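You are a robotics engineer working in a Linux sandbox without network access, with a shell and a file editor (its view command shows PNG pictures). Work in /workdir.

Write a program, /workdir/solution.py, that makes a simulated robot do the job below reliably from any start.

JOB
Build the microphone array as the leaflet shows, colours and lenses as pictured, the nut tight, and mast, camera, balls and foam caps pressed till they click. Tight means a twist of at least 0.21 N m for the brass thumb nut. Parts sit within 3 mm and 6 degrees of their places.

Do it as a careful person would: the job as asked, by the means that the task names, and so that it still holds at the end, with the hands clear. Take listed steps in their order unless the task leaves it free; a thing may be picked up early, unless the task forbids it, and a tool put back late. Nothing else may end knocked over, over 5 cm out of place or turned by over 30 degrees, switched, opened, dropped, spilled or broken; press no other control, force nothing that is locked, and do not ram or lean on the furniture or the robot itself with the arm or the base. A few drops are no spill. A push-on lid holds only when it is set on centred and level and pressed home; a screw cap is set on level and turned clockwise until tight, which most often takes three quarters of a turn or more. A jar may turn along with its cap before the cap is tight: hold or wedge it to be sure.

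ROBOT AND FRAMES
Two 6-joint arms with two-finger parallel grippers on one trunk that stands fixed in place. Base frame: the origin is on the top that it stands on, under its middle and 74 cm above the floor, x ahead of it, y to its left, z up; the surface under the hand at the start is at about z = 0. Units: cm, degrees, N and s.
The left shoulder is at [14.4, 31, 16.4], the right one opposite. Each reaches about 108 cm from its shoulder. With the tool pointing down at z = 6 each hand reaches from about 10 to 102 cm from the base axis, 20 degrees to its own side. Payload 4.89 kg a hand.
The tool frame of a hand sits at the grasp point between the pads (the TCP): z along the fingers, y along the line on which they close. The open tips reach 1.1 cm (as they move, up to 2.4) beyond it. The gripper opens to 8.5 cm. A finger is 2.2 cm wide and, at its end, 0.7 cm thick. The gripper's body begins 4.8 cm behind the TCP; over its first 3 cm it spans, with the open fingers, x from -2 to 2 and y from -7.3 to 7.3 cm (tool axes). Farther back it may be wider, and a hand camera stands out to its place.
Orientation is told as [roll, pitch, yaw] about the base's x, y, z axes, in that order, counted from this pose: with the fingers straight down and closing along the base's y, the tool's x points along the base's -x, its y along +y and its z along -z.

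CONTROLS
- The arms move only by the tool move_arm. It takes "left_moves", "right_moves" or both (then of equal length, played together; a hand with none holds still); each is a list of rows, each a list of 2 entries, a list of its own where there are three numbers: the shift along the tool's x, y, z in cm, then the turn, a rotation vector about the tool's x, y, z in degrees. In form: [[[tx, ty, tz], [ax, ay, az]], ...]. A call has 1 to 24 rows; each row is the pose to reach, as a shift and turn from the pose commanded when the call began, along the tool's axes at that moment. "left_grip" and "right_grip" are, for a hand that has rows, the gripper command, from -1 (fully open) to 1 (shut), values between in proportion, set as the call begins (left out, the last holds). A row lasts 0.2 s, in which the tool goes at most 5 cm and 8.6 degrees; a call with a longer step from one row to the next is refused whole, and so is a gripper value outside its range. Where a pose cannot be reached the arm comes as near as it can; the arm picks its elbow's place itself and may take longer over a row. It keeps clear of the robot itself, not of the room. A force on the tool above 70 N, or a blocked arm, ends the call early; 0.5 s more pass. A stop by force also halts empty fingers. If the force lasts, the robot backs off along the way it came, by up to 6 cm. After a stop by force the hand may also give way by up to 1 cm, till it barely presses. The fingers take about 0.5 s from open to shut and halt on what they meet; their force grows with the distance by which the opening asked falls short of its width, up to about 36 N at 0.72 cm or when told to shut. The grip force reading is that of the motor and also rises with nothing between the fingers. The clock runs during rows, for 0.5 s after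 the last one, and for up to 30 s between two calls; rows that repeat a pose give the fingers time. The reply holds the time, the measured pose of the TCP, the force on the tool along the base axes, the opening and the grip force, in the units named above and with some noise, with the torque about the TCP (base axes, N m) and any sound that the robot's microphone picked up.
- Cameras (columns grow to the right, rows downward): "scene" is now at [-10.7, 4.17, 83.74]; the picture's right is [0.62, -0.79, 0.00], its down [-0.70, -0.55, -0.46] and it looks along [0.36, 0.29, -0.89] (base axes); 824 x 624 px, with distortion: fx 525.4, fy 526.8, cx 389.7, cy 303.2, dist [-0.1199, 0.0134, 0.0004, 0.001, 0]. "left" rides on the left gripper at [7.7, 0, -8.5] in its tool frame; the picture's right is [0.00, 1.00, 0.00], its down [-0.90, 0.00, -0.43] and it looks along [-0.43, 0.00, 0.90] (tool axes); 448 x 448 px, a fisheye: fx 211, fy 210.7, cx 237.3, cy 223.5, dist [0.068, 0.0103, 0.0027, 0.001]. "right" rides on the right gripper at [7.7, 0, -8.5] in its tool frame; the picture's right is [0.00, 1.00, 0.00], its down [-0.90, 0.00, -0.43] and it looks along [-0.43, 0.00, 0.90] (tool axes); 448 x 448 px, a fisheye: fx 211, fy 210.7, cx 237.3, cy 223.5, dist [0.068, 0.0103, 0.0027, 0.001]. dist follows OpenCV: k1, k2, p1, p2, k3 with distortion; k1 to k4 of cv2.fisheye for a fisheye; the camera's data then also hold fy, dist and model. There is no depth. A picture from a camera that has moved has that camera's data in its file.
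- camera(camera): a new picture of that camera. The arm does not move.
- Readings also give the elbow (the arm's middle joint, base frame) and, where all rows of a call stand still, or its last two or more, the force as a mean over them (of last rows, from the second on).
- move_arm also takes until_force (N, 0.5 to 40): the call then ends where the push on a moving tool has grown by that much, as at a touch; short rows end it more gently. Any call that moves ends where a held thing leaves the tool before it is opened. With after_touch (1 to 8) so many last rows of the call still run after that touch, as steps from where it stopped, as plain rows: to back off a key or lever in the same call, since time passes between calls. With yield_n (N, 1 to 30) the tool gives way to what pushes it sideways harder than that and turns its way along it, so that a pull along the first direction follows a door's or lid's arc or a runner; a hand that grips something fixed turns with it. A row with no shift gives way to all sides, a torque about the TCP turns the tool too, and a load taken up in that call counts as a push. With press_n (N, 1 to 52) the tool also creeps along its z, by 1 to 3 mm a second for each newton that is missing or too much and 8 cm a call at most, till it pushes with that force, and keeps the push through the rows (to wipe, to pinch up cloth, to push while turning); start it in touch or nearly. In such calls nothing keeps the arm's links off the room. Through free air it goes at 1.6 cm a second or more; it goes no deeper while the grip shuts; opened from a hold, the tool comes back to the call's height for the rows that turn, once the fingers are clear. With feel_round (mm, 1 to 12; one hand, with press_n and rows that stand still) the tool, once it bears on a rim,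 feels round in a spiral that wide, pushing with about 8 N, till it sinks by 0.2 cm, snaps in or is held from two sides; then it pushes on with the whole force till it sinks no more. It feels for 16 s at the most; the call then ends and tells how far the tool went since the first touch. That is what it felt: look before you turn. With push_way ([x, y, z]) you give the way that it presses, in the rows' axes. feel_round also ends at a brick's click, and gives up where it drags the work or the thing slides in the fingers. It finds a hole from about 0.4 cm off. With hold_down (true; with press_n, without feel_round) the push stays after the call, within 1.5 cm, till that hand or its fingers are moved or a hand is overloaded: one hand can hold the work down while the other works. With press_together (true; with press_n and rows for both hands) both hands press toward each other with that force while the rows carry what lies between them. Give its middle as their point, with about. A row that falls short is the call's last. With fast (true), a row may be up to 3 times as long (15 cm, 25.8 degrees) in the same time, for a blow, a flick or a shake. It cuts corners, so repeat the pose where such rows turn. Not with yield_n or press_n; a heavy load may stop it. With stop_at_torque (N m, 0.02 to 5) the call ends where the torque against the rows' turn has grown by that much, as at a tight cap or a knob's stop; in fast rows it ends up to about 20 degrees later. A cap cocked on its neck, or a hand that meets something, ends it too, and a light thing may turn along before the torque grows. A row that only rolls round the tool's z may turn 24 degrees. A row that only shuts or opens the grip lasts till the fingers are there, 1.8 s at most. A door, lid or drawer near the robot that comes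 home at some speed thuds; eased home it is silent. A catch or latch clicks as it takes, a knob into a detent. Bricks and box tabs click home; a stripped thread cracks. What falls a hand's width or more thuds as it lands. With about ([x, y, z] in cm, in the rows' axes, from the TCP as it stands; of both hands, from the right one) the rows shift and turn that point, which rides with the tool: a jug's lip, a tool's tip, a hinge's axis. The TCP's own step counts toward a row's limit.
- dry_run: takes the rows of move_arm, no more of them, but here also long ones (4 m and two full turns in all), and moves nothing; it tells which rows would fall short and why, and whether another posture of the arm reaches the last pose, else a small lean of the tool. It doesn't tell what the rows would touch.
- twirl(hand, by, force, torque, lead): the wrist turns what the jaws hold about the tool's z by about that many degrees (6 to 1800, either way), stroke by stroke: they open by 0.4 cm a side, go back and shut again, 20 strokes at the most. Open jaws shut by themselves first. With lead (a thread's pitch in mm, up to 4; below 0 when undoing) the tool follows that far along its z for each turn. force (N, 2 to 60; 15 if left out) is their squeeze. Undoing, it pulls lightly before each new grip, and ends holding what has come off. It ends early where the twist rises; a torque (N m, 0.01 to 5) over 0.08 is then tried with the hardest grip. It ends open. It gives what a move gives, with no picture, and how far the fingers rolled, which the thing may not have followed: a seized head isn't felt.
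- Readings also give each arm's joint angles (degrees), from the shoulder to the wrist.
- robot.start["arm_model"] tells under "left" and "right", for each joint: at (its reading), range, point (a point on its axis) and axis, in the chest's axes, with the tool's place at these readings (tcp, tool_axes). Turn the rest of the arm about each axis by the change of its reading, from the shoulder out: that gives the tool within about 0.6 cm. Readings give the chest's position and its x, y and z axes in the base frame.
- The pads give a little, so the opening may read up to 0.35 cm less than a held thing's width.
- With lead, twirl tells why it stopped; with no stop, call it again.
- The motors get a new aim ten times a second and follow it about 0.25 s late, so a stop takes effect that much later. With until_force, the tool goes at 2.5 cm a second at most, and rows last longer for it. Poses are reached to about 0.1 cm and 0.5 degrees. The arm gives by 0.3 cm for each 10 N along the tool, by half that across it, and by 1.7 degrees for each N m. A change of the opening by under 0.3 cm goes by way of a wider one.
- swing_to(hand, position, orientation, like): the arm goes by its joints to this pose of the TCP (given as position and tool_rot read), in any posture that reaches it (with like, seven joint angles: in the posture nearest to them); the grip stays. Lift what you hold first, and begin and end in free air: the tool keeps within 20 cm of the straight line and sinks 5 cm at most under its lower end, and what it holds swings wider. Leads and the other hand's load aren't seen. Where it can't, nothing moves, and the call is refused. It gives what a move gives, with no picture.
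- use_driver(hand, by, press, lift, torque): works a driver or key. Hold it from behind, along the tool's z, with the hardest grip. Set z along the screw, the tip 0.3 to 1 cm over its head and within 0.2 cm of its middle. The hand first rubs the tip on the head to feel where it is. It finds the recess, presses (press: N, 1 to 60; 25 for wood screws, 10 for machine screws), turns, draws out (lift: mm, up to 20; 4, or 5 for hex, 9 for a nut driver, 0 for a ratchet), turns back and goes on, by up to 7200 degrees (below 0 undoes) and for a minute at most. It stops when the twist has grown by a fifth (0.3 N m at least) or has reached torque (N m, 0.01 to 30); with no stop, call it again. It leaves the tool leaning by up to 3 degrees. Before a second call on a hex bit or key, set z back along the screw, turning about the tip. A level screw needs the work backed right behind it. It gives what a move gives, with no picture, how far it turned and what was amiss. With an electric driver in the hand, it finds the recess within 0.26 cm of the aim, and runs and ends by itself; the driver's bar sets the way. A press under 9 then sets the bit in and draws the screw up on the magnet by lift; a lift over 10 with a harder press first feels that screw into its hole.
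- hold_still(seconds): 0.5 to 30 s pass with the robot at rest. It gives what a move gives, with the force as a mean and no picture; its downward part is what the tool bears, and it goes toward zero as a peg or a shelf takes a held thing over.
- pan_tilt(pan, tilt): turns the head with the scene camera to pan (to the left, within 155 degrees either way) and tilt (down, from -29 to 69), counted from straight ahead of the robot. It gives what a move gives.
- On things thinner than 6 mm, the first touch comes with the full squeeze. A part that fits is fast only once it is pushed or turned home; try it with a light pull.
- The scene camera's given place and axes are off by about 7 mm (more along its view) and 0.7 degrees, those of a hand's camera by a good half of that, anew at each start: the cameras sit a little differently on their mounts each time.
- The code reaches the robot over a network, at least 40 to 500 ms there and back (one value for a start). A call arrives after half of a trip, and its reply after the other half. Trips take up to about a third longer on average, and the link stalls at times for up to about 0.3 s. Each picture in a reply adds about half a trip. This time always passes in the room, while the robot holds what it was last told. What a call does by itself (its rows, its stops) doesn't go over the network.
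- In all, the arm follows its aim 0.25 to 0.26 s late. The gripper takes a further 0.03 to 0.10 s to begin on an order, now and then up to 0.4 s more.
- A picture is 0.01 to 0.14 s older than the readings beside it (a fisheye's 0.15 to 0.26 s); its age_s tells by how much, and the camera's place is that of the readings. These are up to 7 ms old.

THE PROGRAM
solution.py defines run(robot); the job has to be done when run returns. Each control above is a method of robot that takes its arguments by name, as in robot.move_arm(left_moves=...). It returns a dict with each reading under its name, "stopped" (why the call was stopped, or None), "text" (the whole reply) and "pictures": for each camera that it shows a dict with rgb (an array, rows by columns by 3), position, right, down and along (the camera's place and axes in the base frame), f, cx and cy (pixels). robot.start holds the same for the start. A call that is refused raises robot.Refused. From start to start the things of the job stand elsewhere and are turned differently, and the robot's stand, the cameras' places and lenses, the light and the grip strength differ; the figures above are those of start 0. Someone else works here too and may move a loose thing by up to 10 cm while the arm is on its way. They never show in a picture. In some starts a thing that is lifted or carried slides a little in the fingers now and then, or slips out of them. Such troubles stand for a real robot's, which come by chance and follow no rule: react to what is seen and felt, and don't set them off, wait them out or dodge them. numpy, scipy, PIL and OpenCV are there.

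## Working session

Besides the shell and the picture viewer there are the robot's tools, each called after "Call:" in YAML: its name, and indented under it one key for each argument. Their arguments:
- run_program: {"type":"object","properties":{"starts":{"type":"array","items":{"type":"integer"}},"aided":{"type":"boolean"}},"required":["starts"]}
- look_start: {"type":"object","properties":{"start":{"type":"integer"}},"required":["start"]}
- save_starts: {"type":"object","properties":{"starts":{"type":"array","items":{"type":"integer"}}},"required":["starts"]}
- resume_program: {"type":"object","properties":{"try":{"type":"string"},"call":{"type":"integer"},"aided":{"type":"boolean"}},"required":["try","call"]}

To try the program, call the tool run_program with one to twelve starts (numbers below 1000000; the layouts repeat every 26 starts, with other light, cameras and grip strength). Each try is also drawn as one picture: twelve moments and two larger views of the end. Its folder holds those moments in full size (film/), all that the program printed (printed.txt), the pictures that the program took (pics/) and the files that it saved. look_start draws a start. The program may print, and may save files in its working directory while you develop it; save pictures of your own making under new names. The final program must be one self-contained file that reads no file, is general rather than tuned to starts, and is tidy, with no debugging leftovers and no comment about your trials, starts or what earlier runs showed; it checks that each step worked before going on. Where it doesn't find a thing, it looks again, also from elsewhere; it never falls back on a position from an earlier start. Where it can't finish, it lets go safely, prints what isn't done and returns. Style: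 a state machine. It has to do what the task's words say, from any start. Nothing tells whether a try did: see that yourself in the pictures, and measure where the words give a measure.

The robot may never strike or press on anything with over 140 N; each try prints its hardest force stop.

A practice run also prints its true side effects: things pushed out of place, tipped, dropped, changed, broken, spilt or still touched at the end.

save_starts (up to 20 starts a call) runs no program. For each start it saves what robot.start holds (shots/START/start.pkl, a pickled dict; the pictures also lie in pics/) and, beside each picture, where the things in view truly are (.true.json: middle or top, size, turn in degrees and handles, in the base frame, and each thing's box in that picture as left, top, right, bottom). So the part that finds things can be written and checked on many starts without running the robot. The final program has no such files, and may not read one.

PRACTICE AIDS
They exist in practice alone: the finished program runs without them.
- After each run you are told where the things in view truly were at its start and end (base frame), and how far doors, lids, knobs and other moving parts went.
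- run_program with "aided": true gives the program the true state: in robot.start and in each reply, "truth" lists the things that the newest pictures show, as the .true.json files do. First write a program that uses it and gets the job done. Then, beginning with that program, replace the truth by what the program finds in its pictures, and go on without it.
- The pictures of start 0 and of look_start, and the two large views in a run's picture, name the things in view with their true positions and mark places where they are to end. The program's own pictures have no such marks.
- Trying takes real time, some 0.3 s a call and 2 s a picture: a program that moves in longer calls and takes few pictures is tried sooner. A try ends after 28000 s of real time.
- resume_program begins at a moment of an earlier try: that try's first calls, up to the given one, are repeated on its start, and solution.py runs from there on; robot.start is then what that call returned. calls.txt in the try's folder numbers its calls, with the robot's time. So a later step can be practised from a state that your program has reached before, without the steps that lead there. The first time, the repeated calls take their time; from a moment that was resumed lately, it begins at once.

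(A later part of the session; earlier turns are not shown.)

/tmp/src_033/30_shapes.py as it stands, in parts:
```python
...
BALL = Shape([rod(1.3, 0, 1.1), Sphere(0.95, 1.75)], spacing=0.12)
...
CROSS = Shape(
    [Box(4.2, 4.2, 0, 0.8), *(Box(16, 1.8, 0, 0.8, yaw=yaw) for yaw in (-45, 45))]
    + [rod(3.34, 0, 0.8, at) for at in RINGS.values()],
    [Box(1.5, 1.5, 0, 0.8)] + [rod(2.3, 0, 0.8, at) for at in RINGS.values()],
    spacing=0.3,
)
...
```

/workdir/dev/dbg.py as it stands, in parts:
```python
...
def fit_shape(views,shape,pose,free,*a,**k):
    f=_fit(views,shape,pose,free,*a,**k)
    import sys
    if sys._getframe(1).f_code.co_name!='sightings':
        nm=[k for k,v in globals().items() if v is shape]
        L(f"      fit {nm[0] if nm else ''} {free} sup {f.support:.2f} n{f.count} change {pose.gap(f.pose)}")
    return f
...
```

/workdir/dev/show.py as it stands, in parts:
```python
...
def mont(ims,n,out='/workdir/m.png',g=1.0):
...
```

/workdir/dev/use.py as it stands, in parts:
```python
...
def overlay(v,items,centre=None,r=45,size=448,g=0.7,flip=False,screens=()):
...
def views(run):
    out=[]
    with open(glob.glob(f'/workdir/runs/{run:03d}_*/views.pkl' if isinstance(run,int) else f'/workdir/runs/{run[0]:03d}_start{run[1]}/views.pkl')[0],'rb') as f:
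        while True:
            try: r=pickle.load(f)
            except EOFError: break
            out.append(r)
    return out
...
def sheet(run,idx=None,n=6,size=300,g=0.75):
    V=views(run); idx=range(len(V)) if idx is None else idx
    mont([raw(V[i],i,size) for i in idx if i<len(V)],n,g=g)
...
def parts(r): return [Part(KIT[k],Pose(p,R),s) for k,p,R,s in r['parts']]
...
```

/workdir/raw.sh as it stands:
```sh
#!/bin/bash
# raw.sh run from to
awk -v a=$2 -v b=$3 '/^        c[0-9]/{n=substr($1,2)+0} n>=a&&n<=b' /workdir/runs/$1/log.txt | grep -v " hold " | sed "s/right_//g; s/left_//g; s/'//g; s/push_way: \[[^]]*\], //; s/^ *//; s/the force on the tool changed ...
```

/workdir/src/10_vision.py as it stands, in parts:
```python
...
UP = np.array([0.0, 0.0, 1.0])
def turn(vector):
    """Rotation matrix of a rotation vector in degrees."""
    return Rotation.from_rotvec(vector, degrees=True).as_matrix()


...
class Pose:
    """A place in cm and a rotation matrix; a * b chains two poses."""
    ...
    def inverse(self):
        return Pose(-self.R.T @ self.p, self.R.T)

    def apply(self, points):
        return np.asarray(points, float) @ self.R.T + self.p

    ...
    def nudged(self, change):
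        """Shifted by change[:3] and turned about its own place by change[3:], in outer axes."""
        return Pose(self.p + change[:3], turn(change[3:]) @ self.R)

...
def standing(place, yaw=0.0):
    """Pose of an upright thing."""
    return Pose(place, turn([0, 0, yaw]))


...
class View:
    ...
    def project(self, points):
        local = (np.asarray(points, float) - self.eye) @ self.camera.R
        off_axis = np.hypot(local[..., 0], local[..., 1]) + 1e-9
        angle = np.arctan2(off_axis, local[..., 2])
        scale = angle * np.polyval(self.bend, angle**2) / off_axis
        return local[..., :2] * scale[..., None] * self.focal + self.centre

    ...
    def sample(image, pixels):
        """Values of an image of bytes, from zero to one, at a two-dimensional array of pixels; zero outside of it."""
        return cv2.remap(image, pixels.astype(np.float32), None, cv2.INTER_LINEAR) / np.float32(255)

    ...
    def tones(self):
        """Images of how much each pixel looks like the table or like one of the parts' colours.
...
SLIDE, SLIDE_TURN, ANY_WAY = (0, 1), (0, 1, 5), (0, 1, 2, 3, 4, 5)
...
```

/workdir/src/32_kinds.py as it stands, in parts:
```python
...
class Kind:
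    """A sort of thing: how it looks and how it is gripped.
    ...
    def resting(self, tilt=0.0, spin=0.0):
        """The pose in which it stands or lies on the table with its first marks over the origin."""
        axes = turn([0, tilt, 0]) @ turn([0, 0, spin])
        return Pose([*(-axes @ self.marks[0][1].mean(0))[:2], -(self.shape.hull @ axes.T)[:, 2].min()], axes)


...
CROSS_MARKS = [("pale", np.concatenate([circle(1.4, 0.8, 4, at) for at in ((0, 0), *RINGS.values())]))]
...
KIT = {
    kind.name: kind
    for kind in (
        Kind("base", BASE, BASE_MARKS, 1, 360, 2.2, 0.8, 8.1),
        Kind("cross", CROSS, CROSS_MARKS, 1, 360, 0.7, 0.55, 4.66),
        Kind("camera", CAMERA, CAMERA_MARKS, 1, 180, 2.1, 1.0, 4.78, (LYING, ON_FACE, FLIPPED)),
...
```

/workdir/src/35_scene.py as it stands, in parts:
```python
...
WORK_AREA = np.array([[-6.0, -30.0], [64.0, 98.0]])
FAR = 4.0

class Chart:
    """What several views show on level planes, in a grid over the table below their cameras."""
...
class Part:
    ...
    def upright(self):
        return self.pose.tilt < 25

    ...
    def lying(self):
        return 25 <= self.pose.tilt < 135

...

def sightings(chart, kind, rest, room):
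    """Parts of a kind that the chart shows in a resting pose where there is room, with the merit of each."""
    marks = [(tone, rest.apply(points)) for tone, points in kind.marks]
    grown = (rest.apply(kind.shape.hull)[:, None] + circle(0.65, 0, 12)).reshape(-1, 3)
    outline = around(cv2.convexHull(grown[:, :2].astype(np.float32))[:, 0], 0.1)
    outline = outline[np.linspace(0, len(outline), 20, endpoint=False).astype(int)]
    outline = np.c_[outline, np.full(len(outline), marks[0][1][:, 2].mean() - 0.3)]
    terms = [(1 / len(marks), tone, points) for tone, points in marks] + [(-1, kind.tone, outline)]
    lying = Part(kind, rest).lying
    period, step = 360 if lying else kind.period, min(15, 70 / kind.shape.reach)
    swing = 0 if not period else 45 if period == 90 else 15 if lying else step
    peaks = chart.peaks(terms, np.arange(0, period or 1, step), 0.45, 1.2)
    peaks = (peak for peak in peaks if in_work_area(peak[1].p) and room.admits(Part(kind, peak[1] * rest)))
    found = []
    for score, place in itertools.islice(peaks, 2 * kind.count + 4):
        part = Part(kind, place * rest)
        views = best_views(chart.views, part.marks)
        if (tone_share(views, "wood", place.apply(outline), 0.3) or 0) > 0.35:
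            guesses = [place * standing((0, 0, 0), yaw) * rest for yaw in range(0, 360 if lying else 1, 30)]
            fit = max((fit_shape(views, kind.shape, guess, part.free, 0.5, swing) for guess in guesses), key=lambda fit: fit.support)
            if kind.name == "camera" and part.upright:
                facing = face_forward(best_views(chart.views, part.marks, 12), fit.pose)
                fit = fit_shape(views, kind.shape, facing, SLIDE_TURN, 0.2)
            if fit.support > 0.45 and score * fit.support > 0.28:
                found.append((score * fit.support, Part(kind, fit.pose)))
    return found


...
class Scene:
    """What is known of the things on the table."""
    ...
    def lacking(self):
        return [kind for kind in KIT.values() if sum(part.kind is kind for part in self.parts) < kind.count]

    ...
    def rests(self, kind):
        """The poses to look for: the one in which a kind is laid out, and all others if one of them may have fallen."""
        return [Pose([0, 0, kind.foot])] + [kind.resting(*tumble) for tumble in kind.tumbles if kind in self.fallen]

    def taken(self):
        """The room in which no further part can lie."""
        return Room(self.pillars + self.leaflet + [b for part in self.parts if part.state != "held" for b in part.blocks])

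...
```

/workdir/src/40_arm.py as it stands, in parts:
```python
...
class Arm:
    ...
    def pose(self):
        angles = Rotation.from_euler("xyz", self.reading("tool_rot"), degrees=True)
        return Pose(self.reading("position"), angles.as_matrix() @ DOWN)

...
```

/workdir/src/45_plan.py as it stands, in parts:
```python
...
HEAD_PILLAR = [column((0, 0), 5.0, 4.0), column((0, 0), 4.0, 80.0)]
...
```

View /workdir/runs/036_start66/film.png

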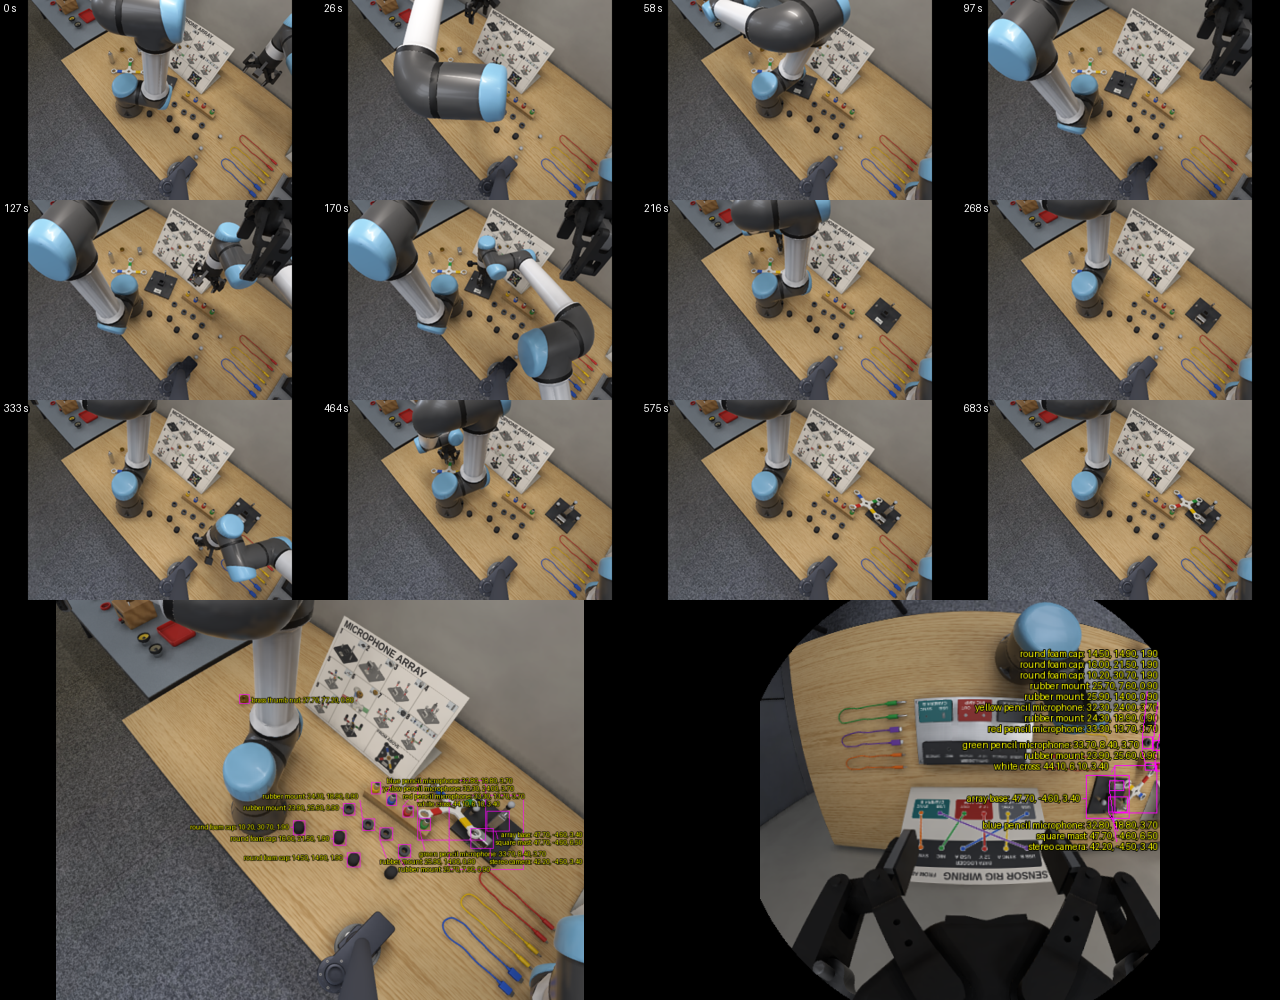

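```bash
cd /workdir && ./raw.sh 036_start66 342 365 250; echo ------; ./raw.sh 036_start66 233 272 230
```

```text
c345 move {moves: 9, grip: -0.4494117647058824} t481.8 [17.83, 79.24, 8.76] [0.1, -0.3, 90.4] F [-0.7, -0.1, 0.0] w 6.21 0.0 M [0.04, -0.05, -0.03] 
grip [17.79 79.26  2.32] y90.1 t180.0 cost 0.12 open 6.16 relay False part [17.79 79.26  0.  ] y0.1 t0.0
sight [cross] left t481.8 c345 w776 p32
view 57 tb [ 0.02  0.04 -0.  ] yaw 0.0 tilt 0
fit CROSS (0, 1, 5) sup 0.77 n443 change [-0.04 -0.05  0.    0.    0.    0.01]
take [cross] left t483.0 c347 w778 p32
c348 move {until_force: 6, moves: 9} t485.6 [17.75, 79.18, 4.89] [0.1, -0.2, 90.3] F [-0.2, 0.2, 0.3] w 6.21 0.0 M [-0.02, -0.02, -0.06] 
c349 move {until_force: 6, moves: 7} t487.5 [17.75, 79.23, 2.32] [-0.3, 0.1, 90.3] F [0.2, -0.4, -0.3] w 6.21 0.0 M [0.01, 0.0, 0.02] 
c350 move {moves: 1, grip: 1.0} t489.0 [17.76, 79.26, 2.35] [-0.2, 0.1, 89.9] F [0.4, -0.7, 4.5] w 4.64 23.9 M [-0.19, 0.34, 0.05] 
view 58 tb [ 0.06  0.09 -0.  ] yaw 0.0 tilt 0
fit CROSS (0,) sup 0.60 n339 change [ 0.   -0.02  0.    0.    0.    0.  ]
lift [cross] left t490.1 c352 w791 p32
c353 move {moves: 5} t491.9 [17.64, 79.15, 4.77] [0.2, 0.4, 90.3] F [-0.3, -0.6, -0.3] w 4.64 24.4 M [-0.03, 0.02, 0.0] 
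carry [cross] left t491.9 c353 w794 p32
c355 move {moves: 6} t494.2 [17.7, 79.13, 24.83] [0.2, 0.4, 90.3] F [0.4, 0.5, -0.8] w 4.64 24.2 M [0.02, 0.01, 0.02] 
c356 move {moves: 12} t497.3 [34.64, 37.53, 24.6] [0.0, -0.1, 29.1] F [0.1, -0.7, -1.3] w 4.64 24.7 M [-0.01, 0.02, 0.02] 
c357 move {moves: 12} t500.3 [47.07, -1.56, 24.87] [0.2, 0.2, 0.2] F [-0.2, 0.6, 0.3] w 0.0 20.6 M [0.03, -0.03, -0.01] [heard: thud, stopped in row 12 : the held thing left the tool
!!! Trouble(the left arm stopped short: stopped in row 12 : the held thing left the tool
recover [cross] left t500.3 c357 w807 p32
c358 move {moves: 1} t501.0 [47.09, -1.49, 24.86] [0.2, 0.2, 0.3] F [0.0, -0.2, 0.6] w 0.0 20.3 M [0.0, 0.02, -0.02] 
search [cross] left t501.0 c358 w808 p32
c360 move {moves: 6, grip: -1.0} t502.9 [47.86, -2.05, 20.01] [0.0, 0.3, -33.6] F [0.0, -0.1, 0.0] w 8.53 0.1 M [0.02, -0.01, -0.05] 
view 59 
c364 move {moves: 18, grip: -1.0} t508.3 [47.15, -0.57, 19.96] [-0.5, 0.1, 86.3] F [-0.8, 1.0, 0.1] w 8.53 0.0 M [0.01, -0.01, -0.01] 
view 60 
------
c236 move {moves: 12, grip: 0.22352941176470598} t333.4 [16.4, 0.17, 7.66] [-0.3, -0.2, 30.2] F [0.0, 0.7, 0.6] w 3.31 0.1 M [-0.01, 0.01, -0.04] 
grip [16.37  0.27  3.44] y30.0 t180.0 cost 0.16 open 3.3 relay False part [16.37  0.27  0.  ] y-0.0 t0.0
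sight [ball] right t333.4 c236 w541 p25
view 41 
fit BALL (0, 1) sup 0.90 n72 change [-0.15  0.08  0.    0.    0.    0.  ]
take [ball] right t334.6 c238 w545 p25
c239 move {moves: 1} t335.4 [16.28, 0.32, 7.69] [0.2, 0.1, 30.1] F [0.8, -0.6, -0.2] w 3.31 0.0 M [0.02, 0.03, 0.03] 
c240 move {until_force: 6, moves: 5} t337.0 [16.14, 0.28, 5.91] [0.2, 0.1, 30.1] F [-0.1, 0.2, 0.4] w 3.31 0.2 M [0.0, -0.05, 0.04] 
c241 move {until_force: 6, moves: 6} t338.8 [16.25, 0.39, 3.46] [-0.2, -0.1, 30.1] F [0.5, 0.1, -0.2] w 3.31 0.2 M [0.02, -0.02, 0.02] 
c242 move {moves: 1, grip: 1.0} t340.1 [16.25, 0.39, 3.47] [-0.2, -0.1, 29.6] F [-0.2, 0.5, 0.1] w 1.76 25.0 M [0.02, -0.05, -0.05] 
view 42 
fit BALL (0,) sup 0.92 n53 change [0. 0. 0. 0. 0. 0.]
lift [ball] right t341.3 c244 w554 p25
c245 move {moves: 5} t342.9 [16.23, 0.35, 5.91] [-0.2, -0.1, 30.1] F [-0.8, -0.4, -0.6] w 1.76 24.7 M [0.0, -0.03, -0.02] 
carry [ball] right t342.9 c245 w556 p25
c247 move {moves: 11} t345.9 [53.63, -4.53, 12.01] [-0.1, 0.1, -0.3] F [0.3, -0.1, 0.1] w 1.76 24.6 M [-0.02, -0.01, 0.0] 
aim [ball] right t345.9 c247 w560 p25
view 43 
fit BALL (0,) sup 0.58 n52 change [ 0.01 -0.    0.    0.    0.    0.  ]
fit BASE (0, 1, 5) sup 0.72 n358 change [-0.04 -0.05  0.    0.    0.   -0.54]
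insert [ball] right t347.1 c249 w563 p25
c250 move {until_force: 4, moves: 4} t348.7 [53.59, -4.81, 10.55] [-0.1, 0.1, -0.7] F [-0.4, -0.1, 1.6] w 1.76 24.9 M [-0.02, -0.01, 0.0] 
c251 move {moves: 1} t349.5 [53.5, -4.75, 10.63] [-0.5, -0.3, -0.7] F [0.8, -1.8, 0.1] w 1.76 24.9 M [0.02, 0.0, -0.01] 
c252 move {until_force: 7, moves: 14} t351.5 [53.61, -4.7, 10.19] [-0.5, -0.4, -0.7] F [-1.2, 1.0, 0.6] w 1.76 25.0 M [-0.02, -0.02, 0.03] [stopped in row 7 : touch
c253 move {press_n: 9, feel_round: 5, moves: 6} t355.9 [53.54, -4.96, 9.52] [-0.3, -0.3, -0.8] F [0.0, -0.5, 1.0] w 1.76 24.8 M [0.0, 0.0, 0.03] [the right tool went since the first touch: [-0.08, -0.24, -0.66], stopped in row 6 :
c254 move {press_n: 20, yield_n: 2, moves: 6} t357.6 [53.62, -4.97, 9.45] [-0.3, -0.7, -0.8] F [-0.3, -1.7, 18.5] w 1.76 24.8 M [-0.1, 0.01, -0.02] 
c255 move {moves: 8} t359.8 [53.46, -4.94, 11.23] [-0.2, -0.3, -0.8] F [-0.4, -1.0, 0.3] w 1.71 24.7 M [-0.02, -0.02, 0.01] 
aim [ball] right t359.8 c255 w585 p25
view 44 
fit BALL (0,) sup 0.52 n52 change [ 0.08 -0.    0.    0.    0.    0.  ]
fit BASE (0, 1, 5) sup 0.66 n355 change [-0.06 -0.06  0.    0.    0.    1.02]
insert [ball] right t360.9 c257 w588 p25
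c258 move {until_force: 4, moves: 2} t362.2 [53.51, -4.75, 10.68] [-0.3, -0.2, 0.2] F [0.0, -0.6, -0.2] w 1.71 25.1 M [0.01, -0.02, 0.02] 
c259 move {moves: 1} t363.0 [53.41, -4.64, 10.66] [-0.3, -0.2, 0.2] F [-0.4, -0.6, 0.1] w 1.71 24.4 M [0.04, -0.03, 0.01] 
c260 move {until_force: 7, moves: 14} t365.0 [53.41, -4.7, 10.19] [-0.3, -0.2, 0.2] F [-0.5, -0.6, 0.7] w 1.71 24.6 M [0.02, -0.01, -0.02] [stopped in row 7 : touch
c261 move {press_n: 9, feel_round: 5, moves: 6} t370.8 [53.61, -5.0, 9.49] [-0.2, -0.4, 0.2] F [-0.1, 0.5, 1.7] w 1.71 25.2 M [-0.03, 0.0, 0.03] [the right tool went since the first touch: [0.16, -0.33, -0.67], stopped in row 6 : 
c262 move {press_n: 20, yield_n: 2, moves: 6} t372.6 [53.59, -5.01, 9.46] [-0.3, -0.8, 0.2] F [-1.8, -2.2, 21.2] w 1.71 24.5 M [-0.09, 0.03, 0.02] 
!!! Trouble(the ball stopped -0.01 cm over its seat)
recover [ball] right t372.6 c262 w610 p25
c263 move {moves: 8} t374.8 [53.46, -5.06, 11.22] [-0.2, -0.4, 0.2] F [-0.9, 0.2, -0.3] w 1.71 24.8 M [-0.04, 0.02, 0.0] 
carry [ball] right t374.8 c263 w613 p25
c265 move {moves: 2} t376.9 [53.5, -5.07, 13.18] [-0.2, -0.4, 0.2] F [0.1, 0.0, -0.2] w 1.71 24.9 M [0.01, 0.0, 0.01] 
c266 move {moves: 5} t378.4 [62.68, 5.85, 13.1] [-0.5, -0.1, 0.2] F [-0.5, 0.2, 0.2] w 1.71 24.7 M [-0.02, -0.03, 0.0] 
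c267 move {moves: 3} t379.6 [62.81, 5.87, 5.74] [-0.1, 0.2, -0.3] F [0.2, -0.4, 0.4] w 1.71 25.1 M [-0.03, 0.01, 0.0] 
set_down [ball] right t379.6 c267 w622 p26
c268 move {until_force: 3, moves: 20} t382.9 [62.84, 5.88, 3.53] [-0.1, 0.2, -0.3] F [-0.4, -0.4, 0.2] w 1.71 24.9 M [0.03, 0.0, 0.01] [stopped in row 13 : touch
c269 move {moves: 1, grip: 0.3411764705882353} t383.8 [62.84, 5.87, 3.52] [-0.1, 0.2, -0.3] F [-0.6, -0.5, -0.4] w 2.79 0.0 M [0.0, 0.0, -0.03] 
c270 move {moves: 5} t385.4 [62.8, 5.84, 7.23] [-0.1, 0.2, -0.3] F [-0.7, 0.1, -0.1] w 2.79 0.0 M [0.02, -0.02, 0.02] 
view 45 
fit BALL (0, 1) sup 0.67 n72 change [-0.16  0.52  0.    0.    0.    0.  ]
SNAP 272
choose [ball] right t386.5 c272 w633 p27
approach [ball] right t386.5 c272 w633 p27
```

```bash
cd /workdir && ./raw.sh 036_start34 119 130 230; echo -----; ./raw.sh 036_start47 120 131 230; cat dev/use.py
```

```text
c122 move {moves: 14, grip: -1.0} t181.1 [24.72, 36.85, 10.35] [-0.3, 0.1, 11.2] F [0.1, -0.4, -0.2] w 8.5 0.0 M [-0.02, -0.02, 0.02] 
grip [24.67 37.    2.67] y11.3 t180.0 cost 0.22 open 8.5 relay False part [24.19 39.41  0.  ] y-78.7 t0.0
sight [base] right t181.1 c122 w294 p18
view 26 tb [-0.09 -0.11  0.07] yaw -78.0 tilt 0
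fit BASE (0, 1, 5) sup 0.75 n634 change [-0.05  0.03  0.    0.    0.    0.03]
take [base] right t182.3 c124 w297 p18
c125 move {until_force: 6, moves: 12} t185.9 [24.75, 37.06, 5.06] [0.0, -0.2, 11.5] F [-0.5, 0.1, -0.8] w 8.5 0.1 M [-0.03, -0.01, -0.02] 
c126 move {until_force: 6, moves: 6} t187.9 [24.62, 37.13, 3.13] [0.0, -0.2, 11.5] F [-0.9, -0.6, -0.8] w 8.5 0.2 M [0.02, 0.03, 0.0] [stopped in row 6 : touch
c127 move {moves: 1, grip: -1.0} t188.8 [24.62, 37.13, 3.13] [0.0, -0.2, 11.5] F [0.6, -0.5, -0.2] w 8.5 0.4 M [0.06, 0.01, 0.01] 
recover [base] right t188.8 c127 w304 p18
c128 move {moves: 7} t190.9 [24.54, 37.15, 9.15] [0.0, -0.2, 11.0] F [-0.2, 0.2, -0.8] w 8.5 0.0 M [0.01, -0.01, -0.05] 
search [base] right t190.9 c128 w306 p18
c130 move {moves: 9, grip: -1.0} t193.6 [24.62, 40.16, 19.97] [0.0, 0.2, 67.6] F [-0.7, 0.6, 0.2] w 8.5 0.1 M [0.04, 0.03, -0.02] 
-----
c123 move {moves: 12, grip: -1.0} t163.7 [27.44, 38.84, 10.29] [-0.1, 0.0, -3.8] F [-0.2, -0.1, -0.5] w 8.5 0.1 M [0.0, 0.04, -0.01] 
grip [27.44 38.86  2.67] y-3.4 t180.0 cost 0.19 open 8.5 relay False part [27.59 41.31  0.  ] y-93.4 t0.0
sight [base] right t163.7 c123 w269 p16
view 26 tb [-0.09 -0.11  0.07] yaw -93.0 tilt 0
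fit BASE (0, 1, 5) sup 0.71 n633 change [0.05 0.01 0.   0.   0.   0.  ]
take [base] right t164.9 c125 w272 p16
c126 move {until_force: 6, moves: 12} t168.3 [27.7, 38.95, 5.55] [-0.3, 0.0, -3.2] F [-0.3, -1.4, 0.0] w 8.5 0.0 M [-0.04, 0.02, -0.02] [stopped in row 12 : touch
c127 move {moves: 1, grip: -1.0} t169.1 [27.69, 38.94, 5.59] [0.1, -0.3, -3.2] F [0.6, 0.2, 0.3] w 8.5 0.4 M [0.01, 0.02, 0.01] 
recover [base] right t169.1 c127 w277 p16
c128 move {moves: 7} t171.1 [27.56, 38.95, 11.59] [0.1, -0.3, -3.2] F [-0.3, -0.4, -0.3] w 8.5 0.0 M [0.01, 0.02, 0.0] 
search [base] right t171.1 c128 w279 p16
c130 move {moves: 11, grip: -1.0} t173.9 [28.16, 42.25, 19.89] [0.2, 0.0, 66.1] F [-0.6, -1.2, -0.1] w 8.5 0.1 M [-0.02, -0.02, 0.01] 
view 27 tb [-0.14 -0.12  0.07] yaw -93.0 tilt 0
import sys,glob,pickle,json,time
sys.path.insert(0,'/workdir')
for f in sorted(glob.glob('/workdir/src/*.py')): exec(compile(open(f).read(),f,'exec'))
from dev.show import mont
np.set_printoptions(precision=2,suppress=True,linewidth=200)
def oldviews(run,idx,mount=np.zeros(6)):
    log=pickle.load(open(glob.glob(f'/workdir/runs/{run:03d}_*/log.pkl')[0],'rb'))
    if idx is None: idx=range(len(log))
    return [View(log[i][2],mount,Pose(*log[i][3]),log[i][4]) for i in idx]
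def overlay(v,items,centre=None,r=45,size=448,g=0.7,flip=False,screens=()):
    if centre is None:
        sh,po=items[0]; centre=po.apply((sh.hull.min(0)+sh.hull.max(0))/2)
    c=v.project(centre); k=size/(2*r)
    M=np.array([[k,0,size/2-k*c[0]],[0,k,size/2-k*c[1]]])
    im=cv2.warpAffine(np.ascontiguousarray(v.picture['rgb']),M,(size,size),flags=cv2.INTER_CUBIC)
    im=(255*(im/255.)**g).astype(np.uint8)
    for sh,po in items:
        pr=Probes(v,sh,po,2,screens)
        for u in pr.pixels@M[:,:2].T+M[:,2]: cv2.circle(im,(int(u[0]*4),int(u[1]*4)),5,(255,0,0),-1,cv2.LINE_AA,2)
    return im[::-1,::-1] if flip else im
def views(run):
    out=[]
    with open(glob.glob(f'/workdir/runs/{run:03d}_*/views.pkl' if isinstance(run,int) else f'/workdir/runs/{run[0]:03d}_start{run[1]}/views.pkl')[0],'rb') as f:
        while True:
            try: r=pickle.load(f)
            except EOFError: break
            out.append(r)
    return out
def mk(r,mount=None):
    p=dict(r['pic']); p['rgb']=cv2.imdecode(p['rgb'],1)
    v=View(p,r['mount'] if mount is None else mount,Pose(*r['tool']),r['opening']); v.rec=r; v.picture=p; return v
def raw(r,n=None,size=448):
    im=cv2.imdecode(r['pic']['rgb'],1)
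    if size!=448: im=cv2.resize(im,(size,size),interpolation=cv2.INTER_AREA)
    if n is not None: cv2.putText(im,str(n),(2,16),0,0.55,(255,255,0),2)
    return im
def sheet(run,idx=None,n=6,size=300,g=0.75):
    V=views(run); idx=range(len(V)) if idx is None else idx
    mont([raw(V[i],i,size) for i in idx if i<len(V)],n,g=g)
def survey(n):
    run=16 if n in (0,1,8,11) else 20 if n<15 else 21
    V=views((run,n)); return V[:22] if run==16 else V
def parts(r): return [Part(KIT[k],Pose(p,R),s) for k,p,R,s in r['parts']]
def cur(r):
    p=parts(r)[r['part']]
    if r['hold']: p.pose=Pose(*r['tool'])*Pose(*r['hold'])
    return p
def zoom(run,idx,r=60,size=320,n=5,dots=True,g=0.7):
    V=views(run); ims=[]
    for i in idx:
        v=mk(V[i]); p=cur(V[i]); im=overlay(v,[(p.kind.shape,p.pose)] if dots else [],p.middle,r=r,size=size,g=g).copy()
        cv2.putText(im,f"{i} {V[i]['state']}",(2,16),0,0.55,(0,255,255),2); ims.append(im)
    mont(ims,n)
```

```bash
cd /workdir && for r in 033_start30 033_start33 033_start39 033_start40 033_start43 033_start45 033_start42 033_start34 036_start42 036_start58 036_start61 036_start62 036_start70 036_start46 036_start47; do echo $r; ./lg.sh $r 200 | grep "\[ball\]" | sed 's/right t[0-9.]* w[0-9]* p[0-9]*//'; done
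```

```text
033_start30
#198 [ball]  |s .93 |t .96 |a .88 .67 |r .93
#223 [ball]  |s .94 |t .96 |a .38(d0.27 r0.0) .67 <feel_round> |r .71
#248 [ball]  |s .71 |t .46 |a .42 .73 <feel_round> |r .89
033_start33
#185 [ball]  |s .94 |t .91 |a .67 .71 <feel_round> |r .90
#214 [ball]  |s .99 |t .92 |a .94(d0.27 r0.0) .71 |r .84
#239 [ball]  |s .71 |t .62 |a .98 .73 <feel_round> |r .88
033_start39
#195 [ball]  |s .90 |t .63 |a .58 .63 <feel_round> |r .97
#221 [ball]  |s .94 |t .61 |a .56 .69 <feel_round> |r .86
#244 [ball]  |s .64 |t .91 |a .80 .71 <feel_round> |r .83
033_start40
#175 [ball]  |s .94 |t .96 |a .92 .72 <feel_round> |r .97
#205 [ball]  |s .97 |t .68 |a .88(d0.28 r0.0) .72 |r .86
#229 [ball]  |s .75 |t .51 |a .80 .79 |r .83
033_start43
#179 [ball]  |s .94 |t .58 |a .52 .63 <feel_round> |r .94
#206 [ball]  |s .94 |t .58 |a .92(d0.37 r0.0) .65 |r .89
#230 [ball]  lean10 |s .90 |t .44 |a .46 .70 <feel_round> |r .96
033_start45
#174 [ball]  |s .93 |t .78 |a .52 .46 <feel_round> |r .96
#202 [ball]  |s .94(d0.31 r0.0) |t .76 |a .79(d0.25 r0.0) .52 |r .60
#227 [ball]  |s .58 |t .43 |a .65 .52 |r .63
033_start42
#177 [ball]  |s .86 |t .51 |a .43 .59 <feel_round> |r .92
#205 [ball]  |s .86 |t .47 |a .98 .62 |r .76
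#228 [ball]  |s .64 |t .69 |a .94 .75 |r .84
033_start34
#175 [ball]  |s .97 |t .56 |a .83 .63 <feel_round> |r .96
#204 [ball]  |s .97 |t .70 |a .52 .73 <feel_round> |r .64
#230 [ball]  |s .90 |t .83 |a .76 .67 |r .97
036_start42
#193 [ball]  |s .90 |t .56 |a .47 .76 <feel_round> |r .92
#221 [ball]  |s .89 |t .49 |a .98 .80 |r .71
#244 [ball]  |s .62 |t .85 |a .98 .72 |r .86
036_start58
#180 [ball]  |s .83 |t .60 |a .48 .57 <feel_round> |r .89
#208 [ball]  |s .88(d0.34 r0.0) |t .54 |a .79(d0.28 r0.0) .60 |r .76
#232 [ball]  lean10 |s .91 |t .40 |a .57 .55 <feel_round> |r .89
036_start61
#177 [ball]  |s .94 |t .77 |a .62 .60 <feel_round> |r .97
#205 [ball]  |s .93 |t .72 |a .76 .62 |r .82
#228 [ball]  |s .62 |t .76 |a .74 .72 |r .71
036_start62
#179 [ball]  |s .94(d0.27 r0.0) |t .64 |a .96 .60 <feel_round> |r .92
#206 [ball]  |s .92 |t .65 |a .59 .62 <feel_round> |r .76
#233 [ball]  |s .82 |t .89 |a .50 .74 |r .94
036_start70
#175 [ball]  |s .97 |t .78 |a .78 .63 <feel_round> |r .96
#201 [ball]  |s .97 |t .71 |a .50 .64 <feel_round> |r .88
#229 [ball]  |s .58 |t .62 |a .55 .73 <feel_round> |r .94
036_start46
#171 [ball]  |s .97 |t .72 |a .87 .71 <feel_round> |r .93
#198 [ball]  |s .94 |t .91 |a .87(d0.28 r0.0) .71 |r .85
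#223 [ball]  |s .64 |t .57 |a .74 .77 |r .73
036_start47
#201 [ball]  |s .88 |t .44 |a .45 .65 |r .92
#229 [ball]  |s v41TB[-0.26, -0.21, -0.05]t0 .81 |t v42TB[0.01, -0.21, 0.05]t0 .53 |a .45 .66 |r v44TB[-0.03, -0.23, 0.05]t0 .86
#255 [ball]  |s .58 |t .45 |a .43 .68 <feel_round> |r .92
```

```bash
cd /workdir && grep -h "feel_round" runs/036_start66/log.txt | sed 's/.*M \[[^]]*\]//' | cut -c1-400 | head; grep -n "c253\|c254\|c255\|c261" runs/036_start66/calls.txt | head; sed -n '253,256p' runs/036_start66/calls.txt | cut -c1-300; OMP_NUM_THREADS=1 python3 - <<'E'
from dev.use import *
V=views((36,66)); ims=[]
for i in (41,42,43,44,45,46,47,48):
    v=mk(V[i]); p=cur(V[i]); its=[(p.kind.shape,p.pose)]
    im=overlay(v,its,p.middle,r=50,size=360).copy(); cv2.putText(im,f"{i} {V[i]['state']}",(2,16),0,0.55,(0,255,255),2); ims.append(im)
V=views((36,59))
for i in (38,39,40,41):
    v=mk(V[i]); p=cur(V[i]); its=[(p.kind.shape,p.pose)]
    im=overlay(v,its,p.middle,r=50,size=360).copy(); cv2.putText(im,f"59:{i} {V[i]['state']}",(2,16),0,0.55,(0,255,255),2); ims.append(im)
mont(ims,4)
E
```

```text
 ['the left tool went since the first touch: [0.04, 0.07, -0.75]', 'heard: snap', 'stopped in row 6 (left hand): it sank and bears again, or is held from two sides; the commanded pose is now th']
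 ['the right tool went since the first touch: [0.02, -0.02, -0.08]', 'heard: snap', 'stopped in row 6 (right hand): it sank and bears again, or is held from two sides; the commanded pose is now t']
 ['the right tool went since the first touch: [-0.08, -0.24, -0.66]', 'stopped in row 6 (right hand): it sank and bears again, or is held from two sides; the commanded pose is now t']
 ['the right tool went since the first touch: [0.16, -0.33, -0.67]', 'stopped in row 6 (right hand): it sank and bears again, or is held from two sides; the commanded pose is now t']
253 355.9 s move_arm
254 357.6 s move_arm
255 359.8 s move_arm
256 360.9 s hold_still
```

View /workdir/m.png

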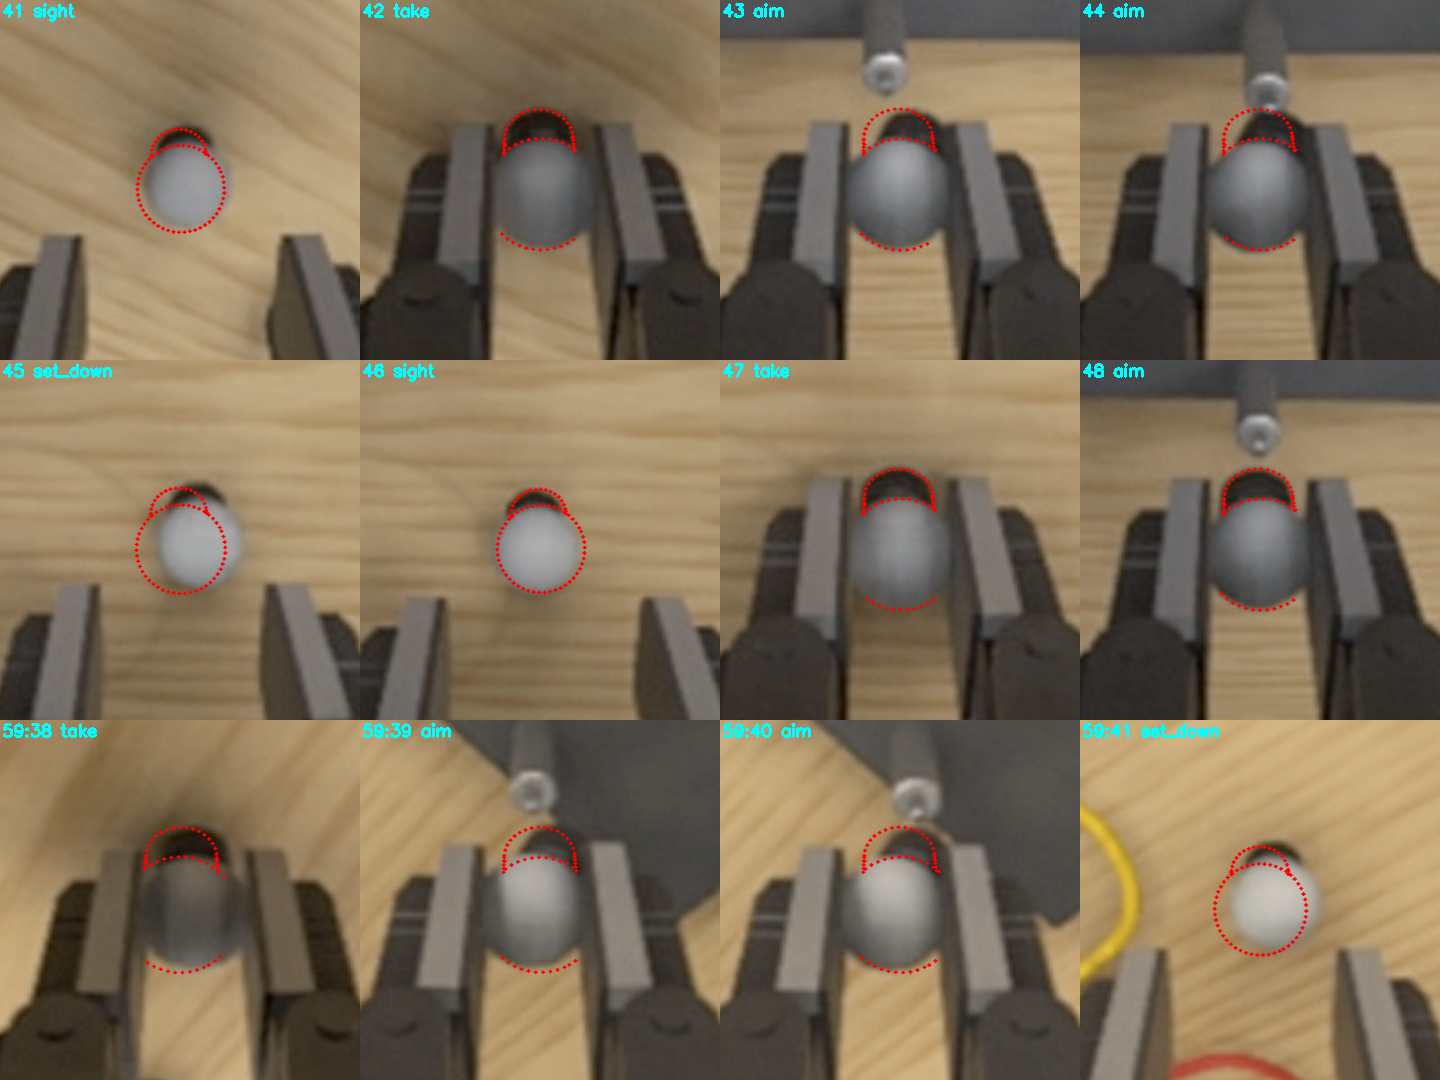

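```bash
cd /workdir && cat > /tmp/t40.py <<'E'
from dev.use import *
import re
for run in [(33,30),(33,33),(33,39),(33,40),(33,43),(33,45),(33,42),(33,34)]+[(36,s) for s in (42,34,59,66,58,61,62,70,46,47)]:
    V=views(run); out=[]
    for i,r in enumerate(V):
        if r.get('step')=='ball' and r['state'] in('take','aim'):
            v=mk(r); p=cur(r); T=Pose(*r['tool']); c=standing(p.pose.apply([0,0,1.75]),T.yaw)
            best=None
            for a in (-16,-8,0,8,16):
                g=c*Pose(axes=turn([a,0,0]))*c.inverse()*p.pose
                f=fit_shape([v],BALL,g,(0,),0.3,basis=c.R)
                if best is None or f.support>best[0]: best=(f.support,a)
            out.append(f"{r['state'][0]}{best[1]:+d}({best[0]:.2f}) w{r['opening']:.2f}")
    print(run,' '.join(out))
E
OMP_NUM_THREADS=1 PYTHONPATH=. python3 /tmp/t40.py
```

```text
Traceback (most recent call last):
  File "/tmp/t40.py", line 1, in <module>
    from dev.use import *
  File "/workdir/dev/use.py", line 3, in <module>
    for f in sorted(glob.glob('/workdir/src/*.py')): exec(compile(open(f).read(),f,'exec'))
                                                     ~~~~^^^^^^^^^^^^^^^^^^^^^^^^^^^^^^^^^^
  File "/workdir/src/00_head.py", line 8, in <module>
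    import cv2
ModuleNotFoundError: No module named 'cv2'
```

```bash
cd /workdir && echo $PYTHONPATH; cp /tmp/t40.py dev/t40.py; OMP_NUM_THREADS=1 python3 -m dev.t40
```

```text
(33, 30) t+0(0.92) w1.84 a+0(0.88) w1.84 t+0(0.71) w1.79 a+8(0.63) w1.79 t+8(0.66) w1.79 a+16(0.53) w1.79
(33, 33) t+0(0.98) w1.84 a+0(0.67) w1.84 t+0(0.91) w1.77 a+0(0.94) w1.77 t+16(0.69) w1.79 a+0(1.00) w1.79
(33, 39) t-8(0.67) w1.81 a-8(0.62) w1.81 t-8(0.65) w1.80 a-16(0.63) w1.80 t+0(0.91) w1.80 a+0(0.80) w1.80
(33, 40) t+0(0.96) w1.78 a+0(0.92) w1.78 t+8(0.83) w1.76 a+0(0.88) w1.76 t-8(0.72) w1.76 a+16(0.82) w1.76
(33, 43) t+0(0.81) w1.84 a+8(0.64) w1.84 t+0(0.96) w1.87 a+0(0.92) w1.87 t-8(0.78) w1.83 a+8(0.58) w1.83
(33, 45) t+0(0.67) w1.79 a+16(0.53) w1.79 t+0(0.64) w1.81 a+0(0.79) w1.81 t-8(0.71) w1.83 a-16(0.68) w1.83
(33, 42) t+8(0.72) w1.80 a+8(0.72) w1.80 t+0(0.85) w1.81 a+0(0.98) w1.81 t+16(0.71) w1.83 a+0(0.94) w1.83
(33, 34) t-8(0.79) w1.78 a+0(0.81) w1.78 t+0(0.73) w1.75 a-8(0.70) w1.75 t+0(0.81) w1.79 a+0(0.76) w1.79
(36, 42) t+8(0.66) w1.82 a+8(0.70) w1.82 t+8(0.63) w1.80 a+0(0.96) w1.80 t-16(0.72) w1.83 a+0(0.98) w1.83
(36, 34) t-8(0.73) w1.78 a-16(0.71) w1.78 t+0(0.68) w1.75 a-8(0.77) w1.75 t+0(1.00) w1.78 a+16(0.70) w1.77 a+8(0.58) w1.77 t+8(0.66) w1.78 a-16(0.67) w1.78
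(36, 59) t+8(0.75) w1.83 a+8(0.68) w1.83 t+8(0.70) w1.77 a+8(0.77) w1.72 a+8(0.67) w1.73 t-8(0.77) w1.76 a-8(0.62) w1.76 t-16(0.60) w1.79 a+16(0.62) w1.76 a+8(0.69) w1.76 t-8(0.66) w1.79 a-8(0.67) w1.79
(36, 66) t+8(0.77) w1.80 a+8(0.75) w1.80 t+8(0.79) w1.78 a+8(0.82) w1.78 t+0(0.91) w1.76 a+8(0.90) w1.76 a+8(0.93) w1.71 t+0(0.87) w1.79 a+0(0.98) w1.79
(36, 58) t+0(0.62) w1.80 a+8(0.67) w1.80 t+8(0.76) w1.75 a+0(0.81) w1.75 t-8(0.76) w1.80 a+8(0.65) w1.77
(36, 61) t+0(0.71) w1.78 a-16(0.64) w1.78 t-8(0.67) w1.77 a+0(0.72) w1.77 t+0(0.85) w1.84 a+0(0.76) w1.84
(36, 62) t+8(0.82) w1.79 a+0(0.94) w1.79 t+8(0.76) w1.73 a-8(0.63) w1.73 t+16(0.80) w1.84 a+8(0.67) w1.84
(36, 70) t+0(0.88) w1.76 a+0(0.76) w1.76 t-8(0.79) w1.75 a+16(0.63) w1.75 t+8(0.73) w1.86 a+8(0.74) w1.86
(36, 46) t+0(0.98) w1.81 a+0(0.87) w1.81 t+0(0.75) w1.81 a+0(0.87) w1.81 t+0(0.87) w1.86 a+8(0.80) w1.86
(36, 47) t+0(0.65) w1.80 a-16(0.57) w1.80 t+16(0.64) w1.81 a+8(0.62) w1.81 t-8(0.65) w1.82 a+8(0.77) w1.82
```

```bash
cd /workdir && OMP_NUM_THREADS=1 python3 - <<'E'
from dev.use import *
V=views((36,66))
for i in range(58,66):
    T=[t for t in V[i]['truth'] or [] if 'cross' in t['name']]
    print(i,V[i]['state'],V[i]['tool'][0],T)
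sheet((36,66),range(59,65),3,448,0.8)
E
```

```text
58 take [17.76 79.27  2.35] [{'name': 'white cross', 'centre': [17.8, 79.3, 0.4], 'size': [16.6, 16.6, 0.8], 'yaw': 0.0, 'tilt': 0, 'foot_top_z': [0.0, 0.8]}]
59 search [47.89 -2.07 20.04] [{'name': 'white cross', 'centre': [44.1, 6.1, 3.4], 'size': [16.6, 16.6, 0.8], 'yaw': -68.0, 'tilt': 18, 'foot_top_z': [-0.2, 7.0]}]
60 search [47.14 -0.57 19.95] [{'name': 'white cross', 'centre': [44.1, 6.1, 3.4], 'size': [16.6, 16.6, 0.8], 'yaw': -68.0, 'tilt': 18, 'foot_top_z': [-0.2, 7.0]}]
61 search [46.17 -1.95 20.01] [{'name': 'white cross', 'centre': [44.1, 6.1, 3.4], 'size': [16.6, 16.6, 0.8], 'yaw': -68.0, 'tilt': 18, 'foot_top_z': [-0.2, 7.0]}]
62 search [39.8  -4.98 19.99] [{'name': 'white cross', 'centre': [44.1, 6.1, 3.4], 'size': [16.6, 16.6, 0.8], 'yaw': -68.0, 'tilt': 18, 'foot_top_z': [-0.2, 7.0]}]
63 search [53.6  -6.11 20.08] [{'name': 'white cross', 'centre': [44.1, 6.1, 3.4], 'size': [16.6, 16.6, 0.8], 'yaw': -68.0, 'tilt': 18, 'foot_top_z': [-0.2, 7.0]}]
64 search [47.7   6.46 19.94] [{'name': 'white cross', 'centre': [44.1, 6.1, 3.4], 'size': [16.6, 16.6, 0.8], 'yaw': -68.0, 'tilt': 18, 'foot_top_z': [-0.2, 7.0]}]
65 search [31.93 61.99 21.92] [{'name': 'white cross', 'centre': [44.1, 6.1, 3.4], 'size': [16.6, 16.6, 0.8], 'yaw': -68.0, 'tilt': 18, 'foot_top_z': [-0.2, 7.0]}]
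```

View /workdir/m.png

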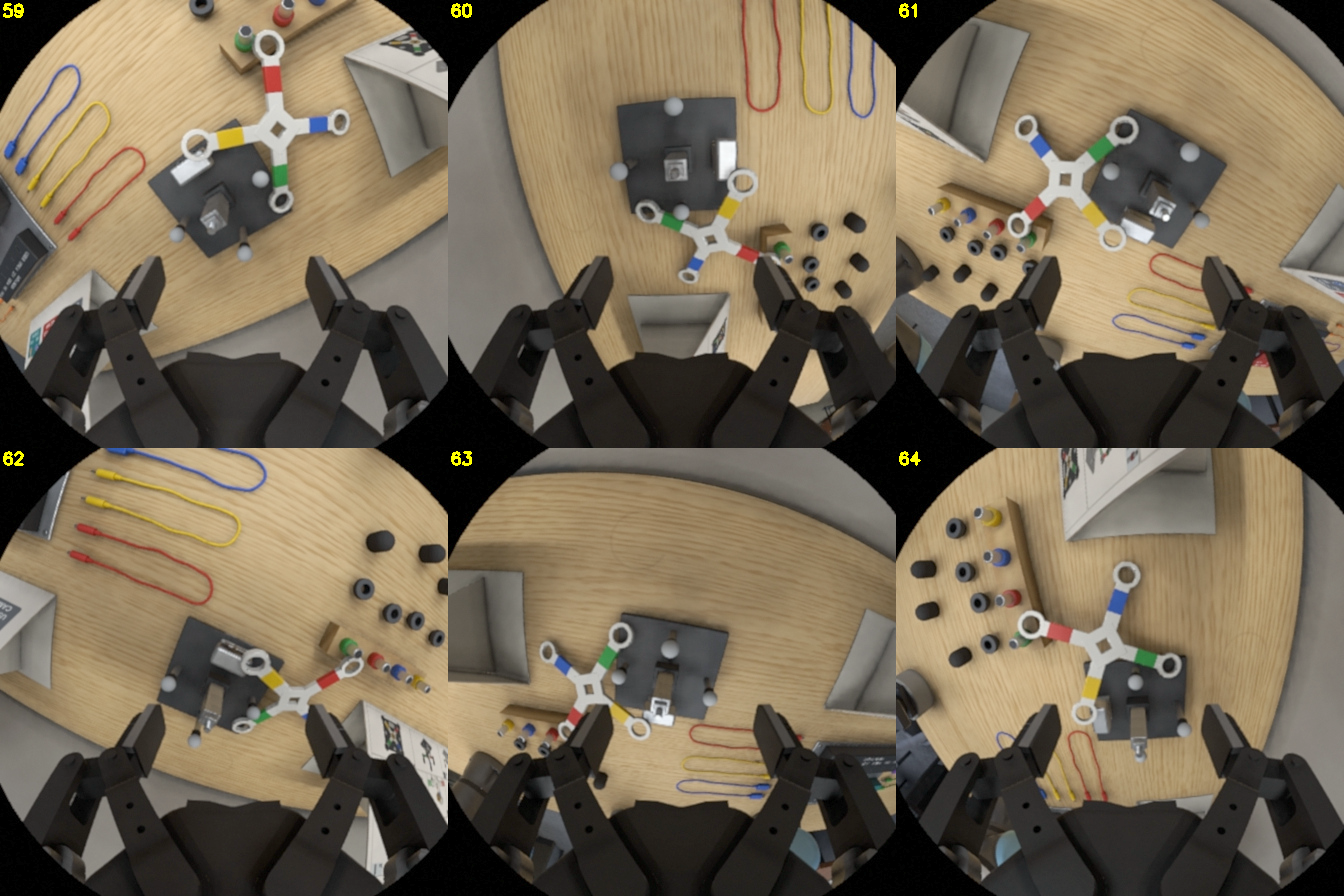

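```bash
cd /workdir && python3 - <<'E'
from dev.ed import sub
sub('35_scene.py','return self.pose.tilt < 25','return self.pose.tilt < 3')
sub('35_scene.py','return 25 <= self.pose.tilt < 135','return 3 <= self.pose.tilt < 135')
sub('35_scene.py','''def sightings(chart, kind, rest, room):''','''def propped_fit(views, kind, level):
    """Fit a wide part that may rest aslant on other things, near a level pose."""

    def unlikeness(changes):
        axes, score = turn(changes[3:].T) @ level.R, 0.0
        for (tone, points), view in itertools.product(kind.marks, views):
            placed = np.einsum("nij,mj->nmi", axes, points) + (level.p + changes[:3].T)[:, None]
            score -= np.sqrt(len(points)) * view.sample(view.tones[tone] & view.clear, view.project(placed)).mean(1)
        return score

    bounds = [(-limit, limit) for limit in (3, 3, 4, 36, 36, 15)]
    best = optimize.differential_evolution(unlikeness, bounds, seed=0, polish=False, updating="deferred", vectorized=True)
    return fit_shape(views, kind.shape, level.nudged(best.x), ANY_WAY, 0)


def sightings(chart, kind, rest, room):''')
sub('35_scene.py','''            if kind.name == "camera" and part.upright:
''','''            if kind.name == "cross" and rest.p[2] == PROPPED:
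                fit = propped_fit(views, kind, part.pose)
            if kind.name == "camera" and part.upright:
''')
sub('35_scene.py','''FAR = 4.0''','''FAR, PROPPED = 4.0, 3.0''')
sub('35_scene.py','''        return [Pose([0, 0, kind.foot])] + [kind.resting(*tumble) for tumble in kind.tumbles if kind in self.fallen]
''','''        others = [kind.resting(*tumble) for tumble in kind.tumbles] + [Pose(PROPPED * UP)] * (kind.name == "cross")
        return [Pose([0, 0, kind.foot])] + others * (kind in self.fallen)
''')
sub('32_kinds.py','Kind("cross", CROSS, CROSS_MARKS, 1, 360, 0.7, 0.55, 4.66)','Kind("cross", CROSS, CROSS_MARKS, 1, 360, 0.7, 1.4, 4.66)')
E
cat > dev/t41.py <<'E'
from dev.use import *
V=views((36,66))
for idx in ([59,60,61],[62,63,64],range(65,79)):
    vs=[mk(V[i]) for i in idx]
    sc=Scene(HEAD_PILLAR); sc.parts=parts(V[59]); sc.fallen.add(KIT['cross']); t=time.time()
    print([k.name for k in sc.lacking()])
    ch=Chart(vs)
    for rest in sc.rests(KIT['cross']):
        for m,p in sightings(ch,KIT['cross'],rest,sc.taken()): print(rest.p,m,p.middle,p.pose.yaw,p.pose.tilt)
    print(time.time()-t)
E
OMP_NUM_THREADS=1 python3 -m dev.t41
```

```text
['cross']
[0. 0. 3.] 0.5472453 [44.07  6.05  3.39] -70.20277694607555 17.46896990365501
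1.6205847263336182
['cross']
[0. 0. 3.] 0.5162235 [44.06  6.08  3.38] -70.0354572446347 17.73433646695442
2.0112693309783936
['cross']
[0. 0. 3.] 0.5538646 [43.91  6.08  3.42] -69.68439394365939 17.624091786870643
3.2631711959838867
```

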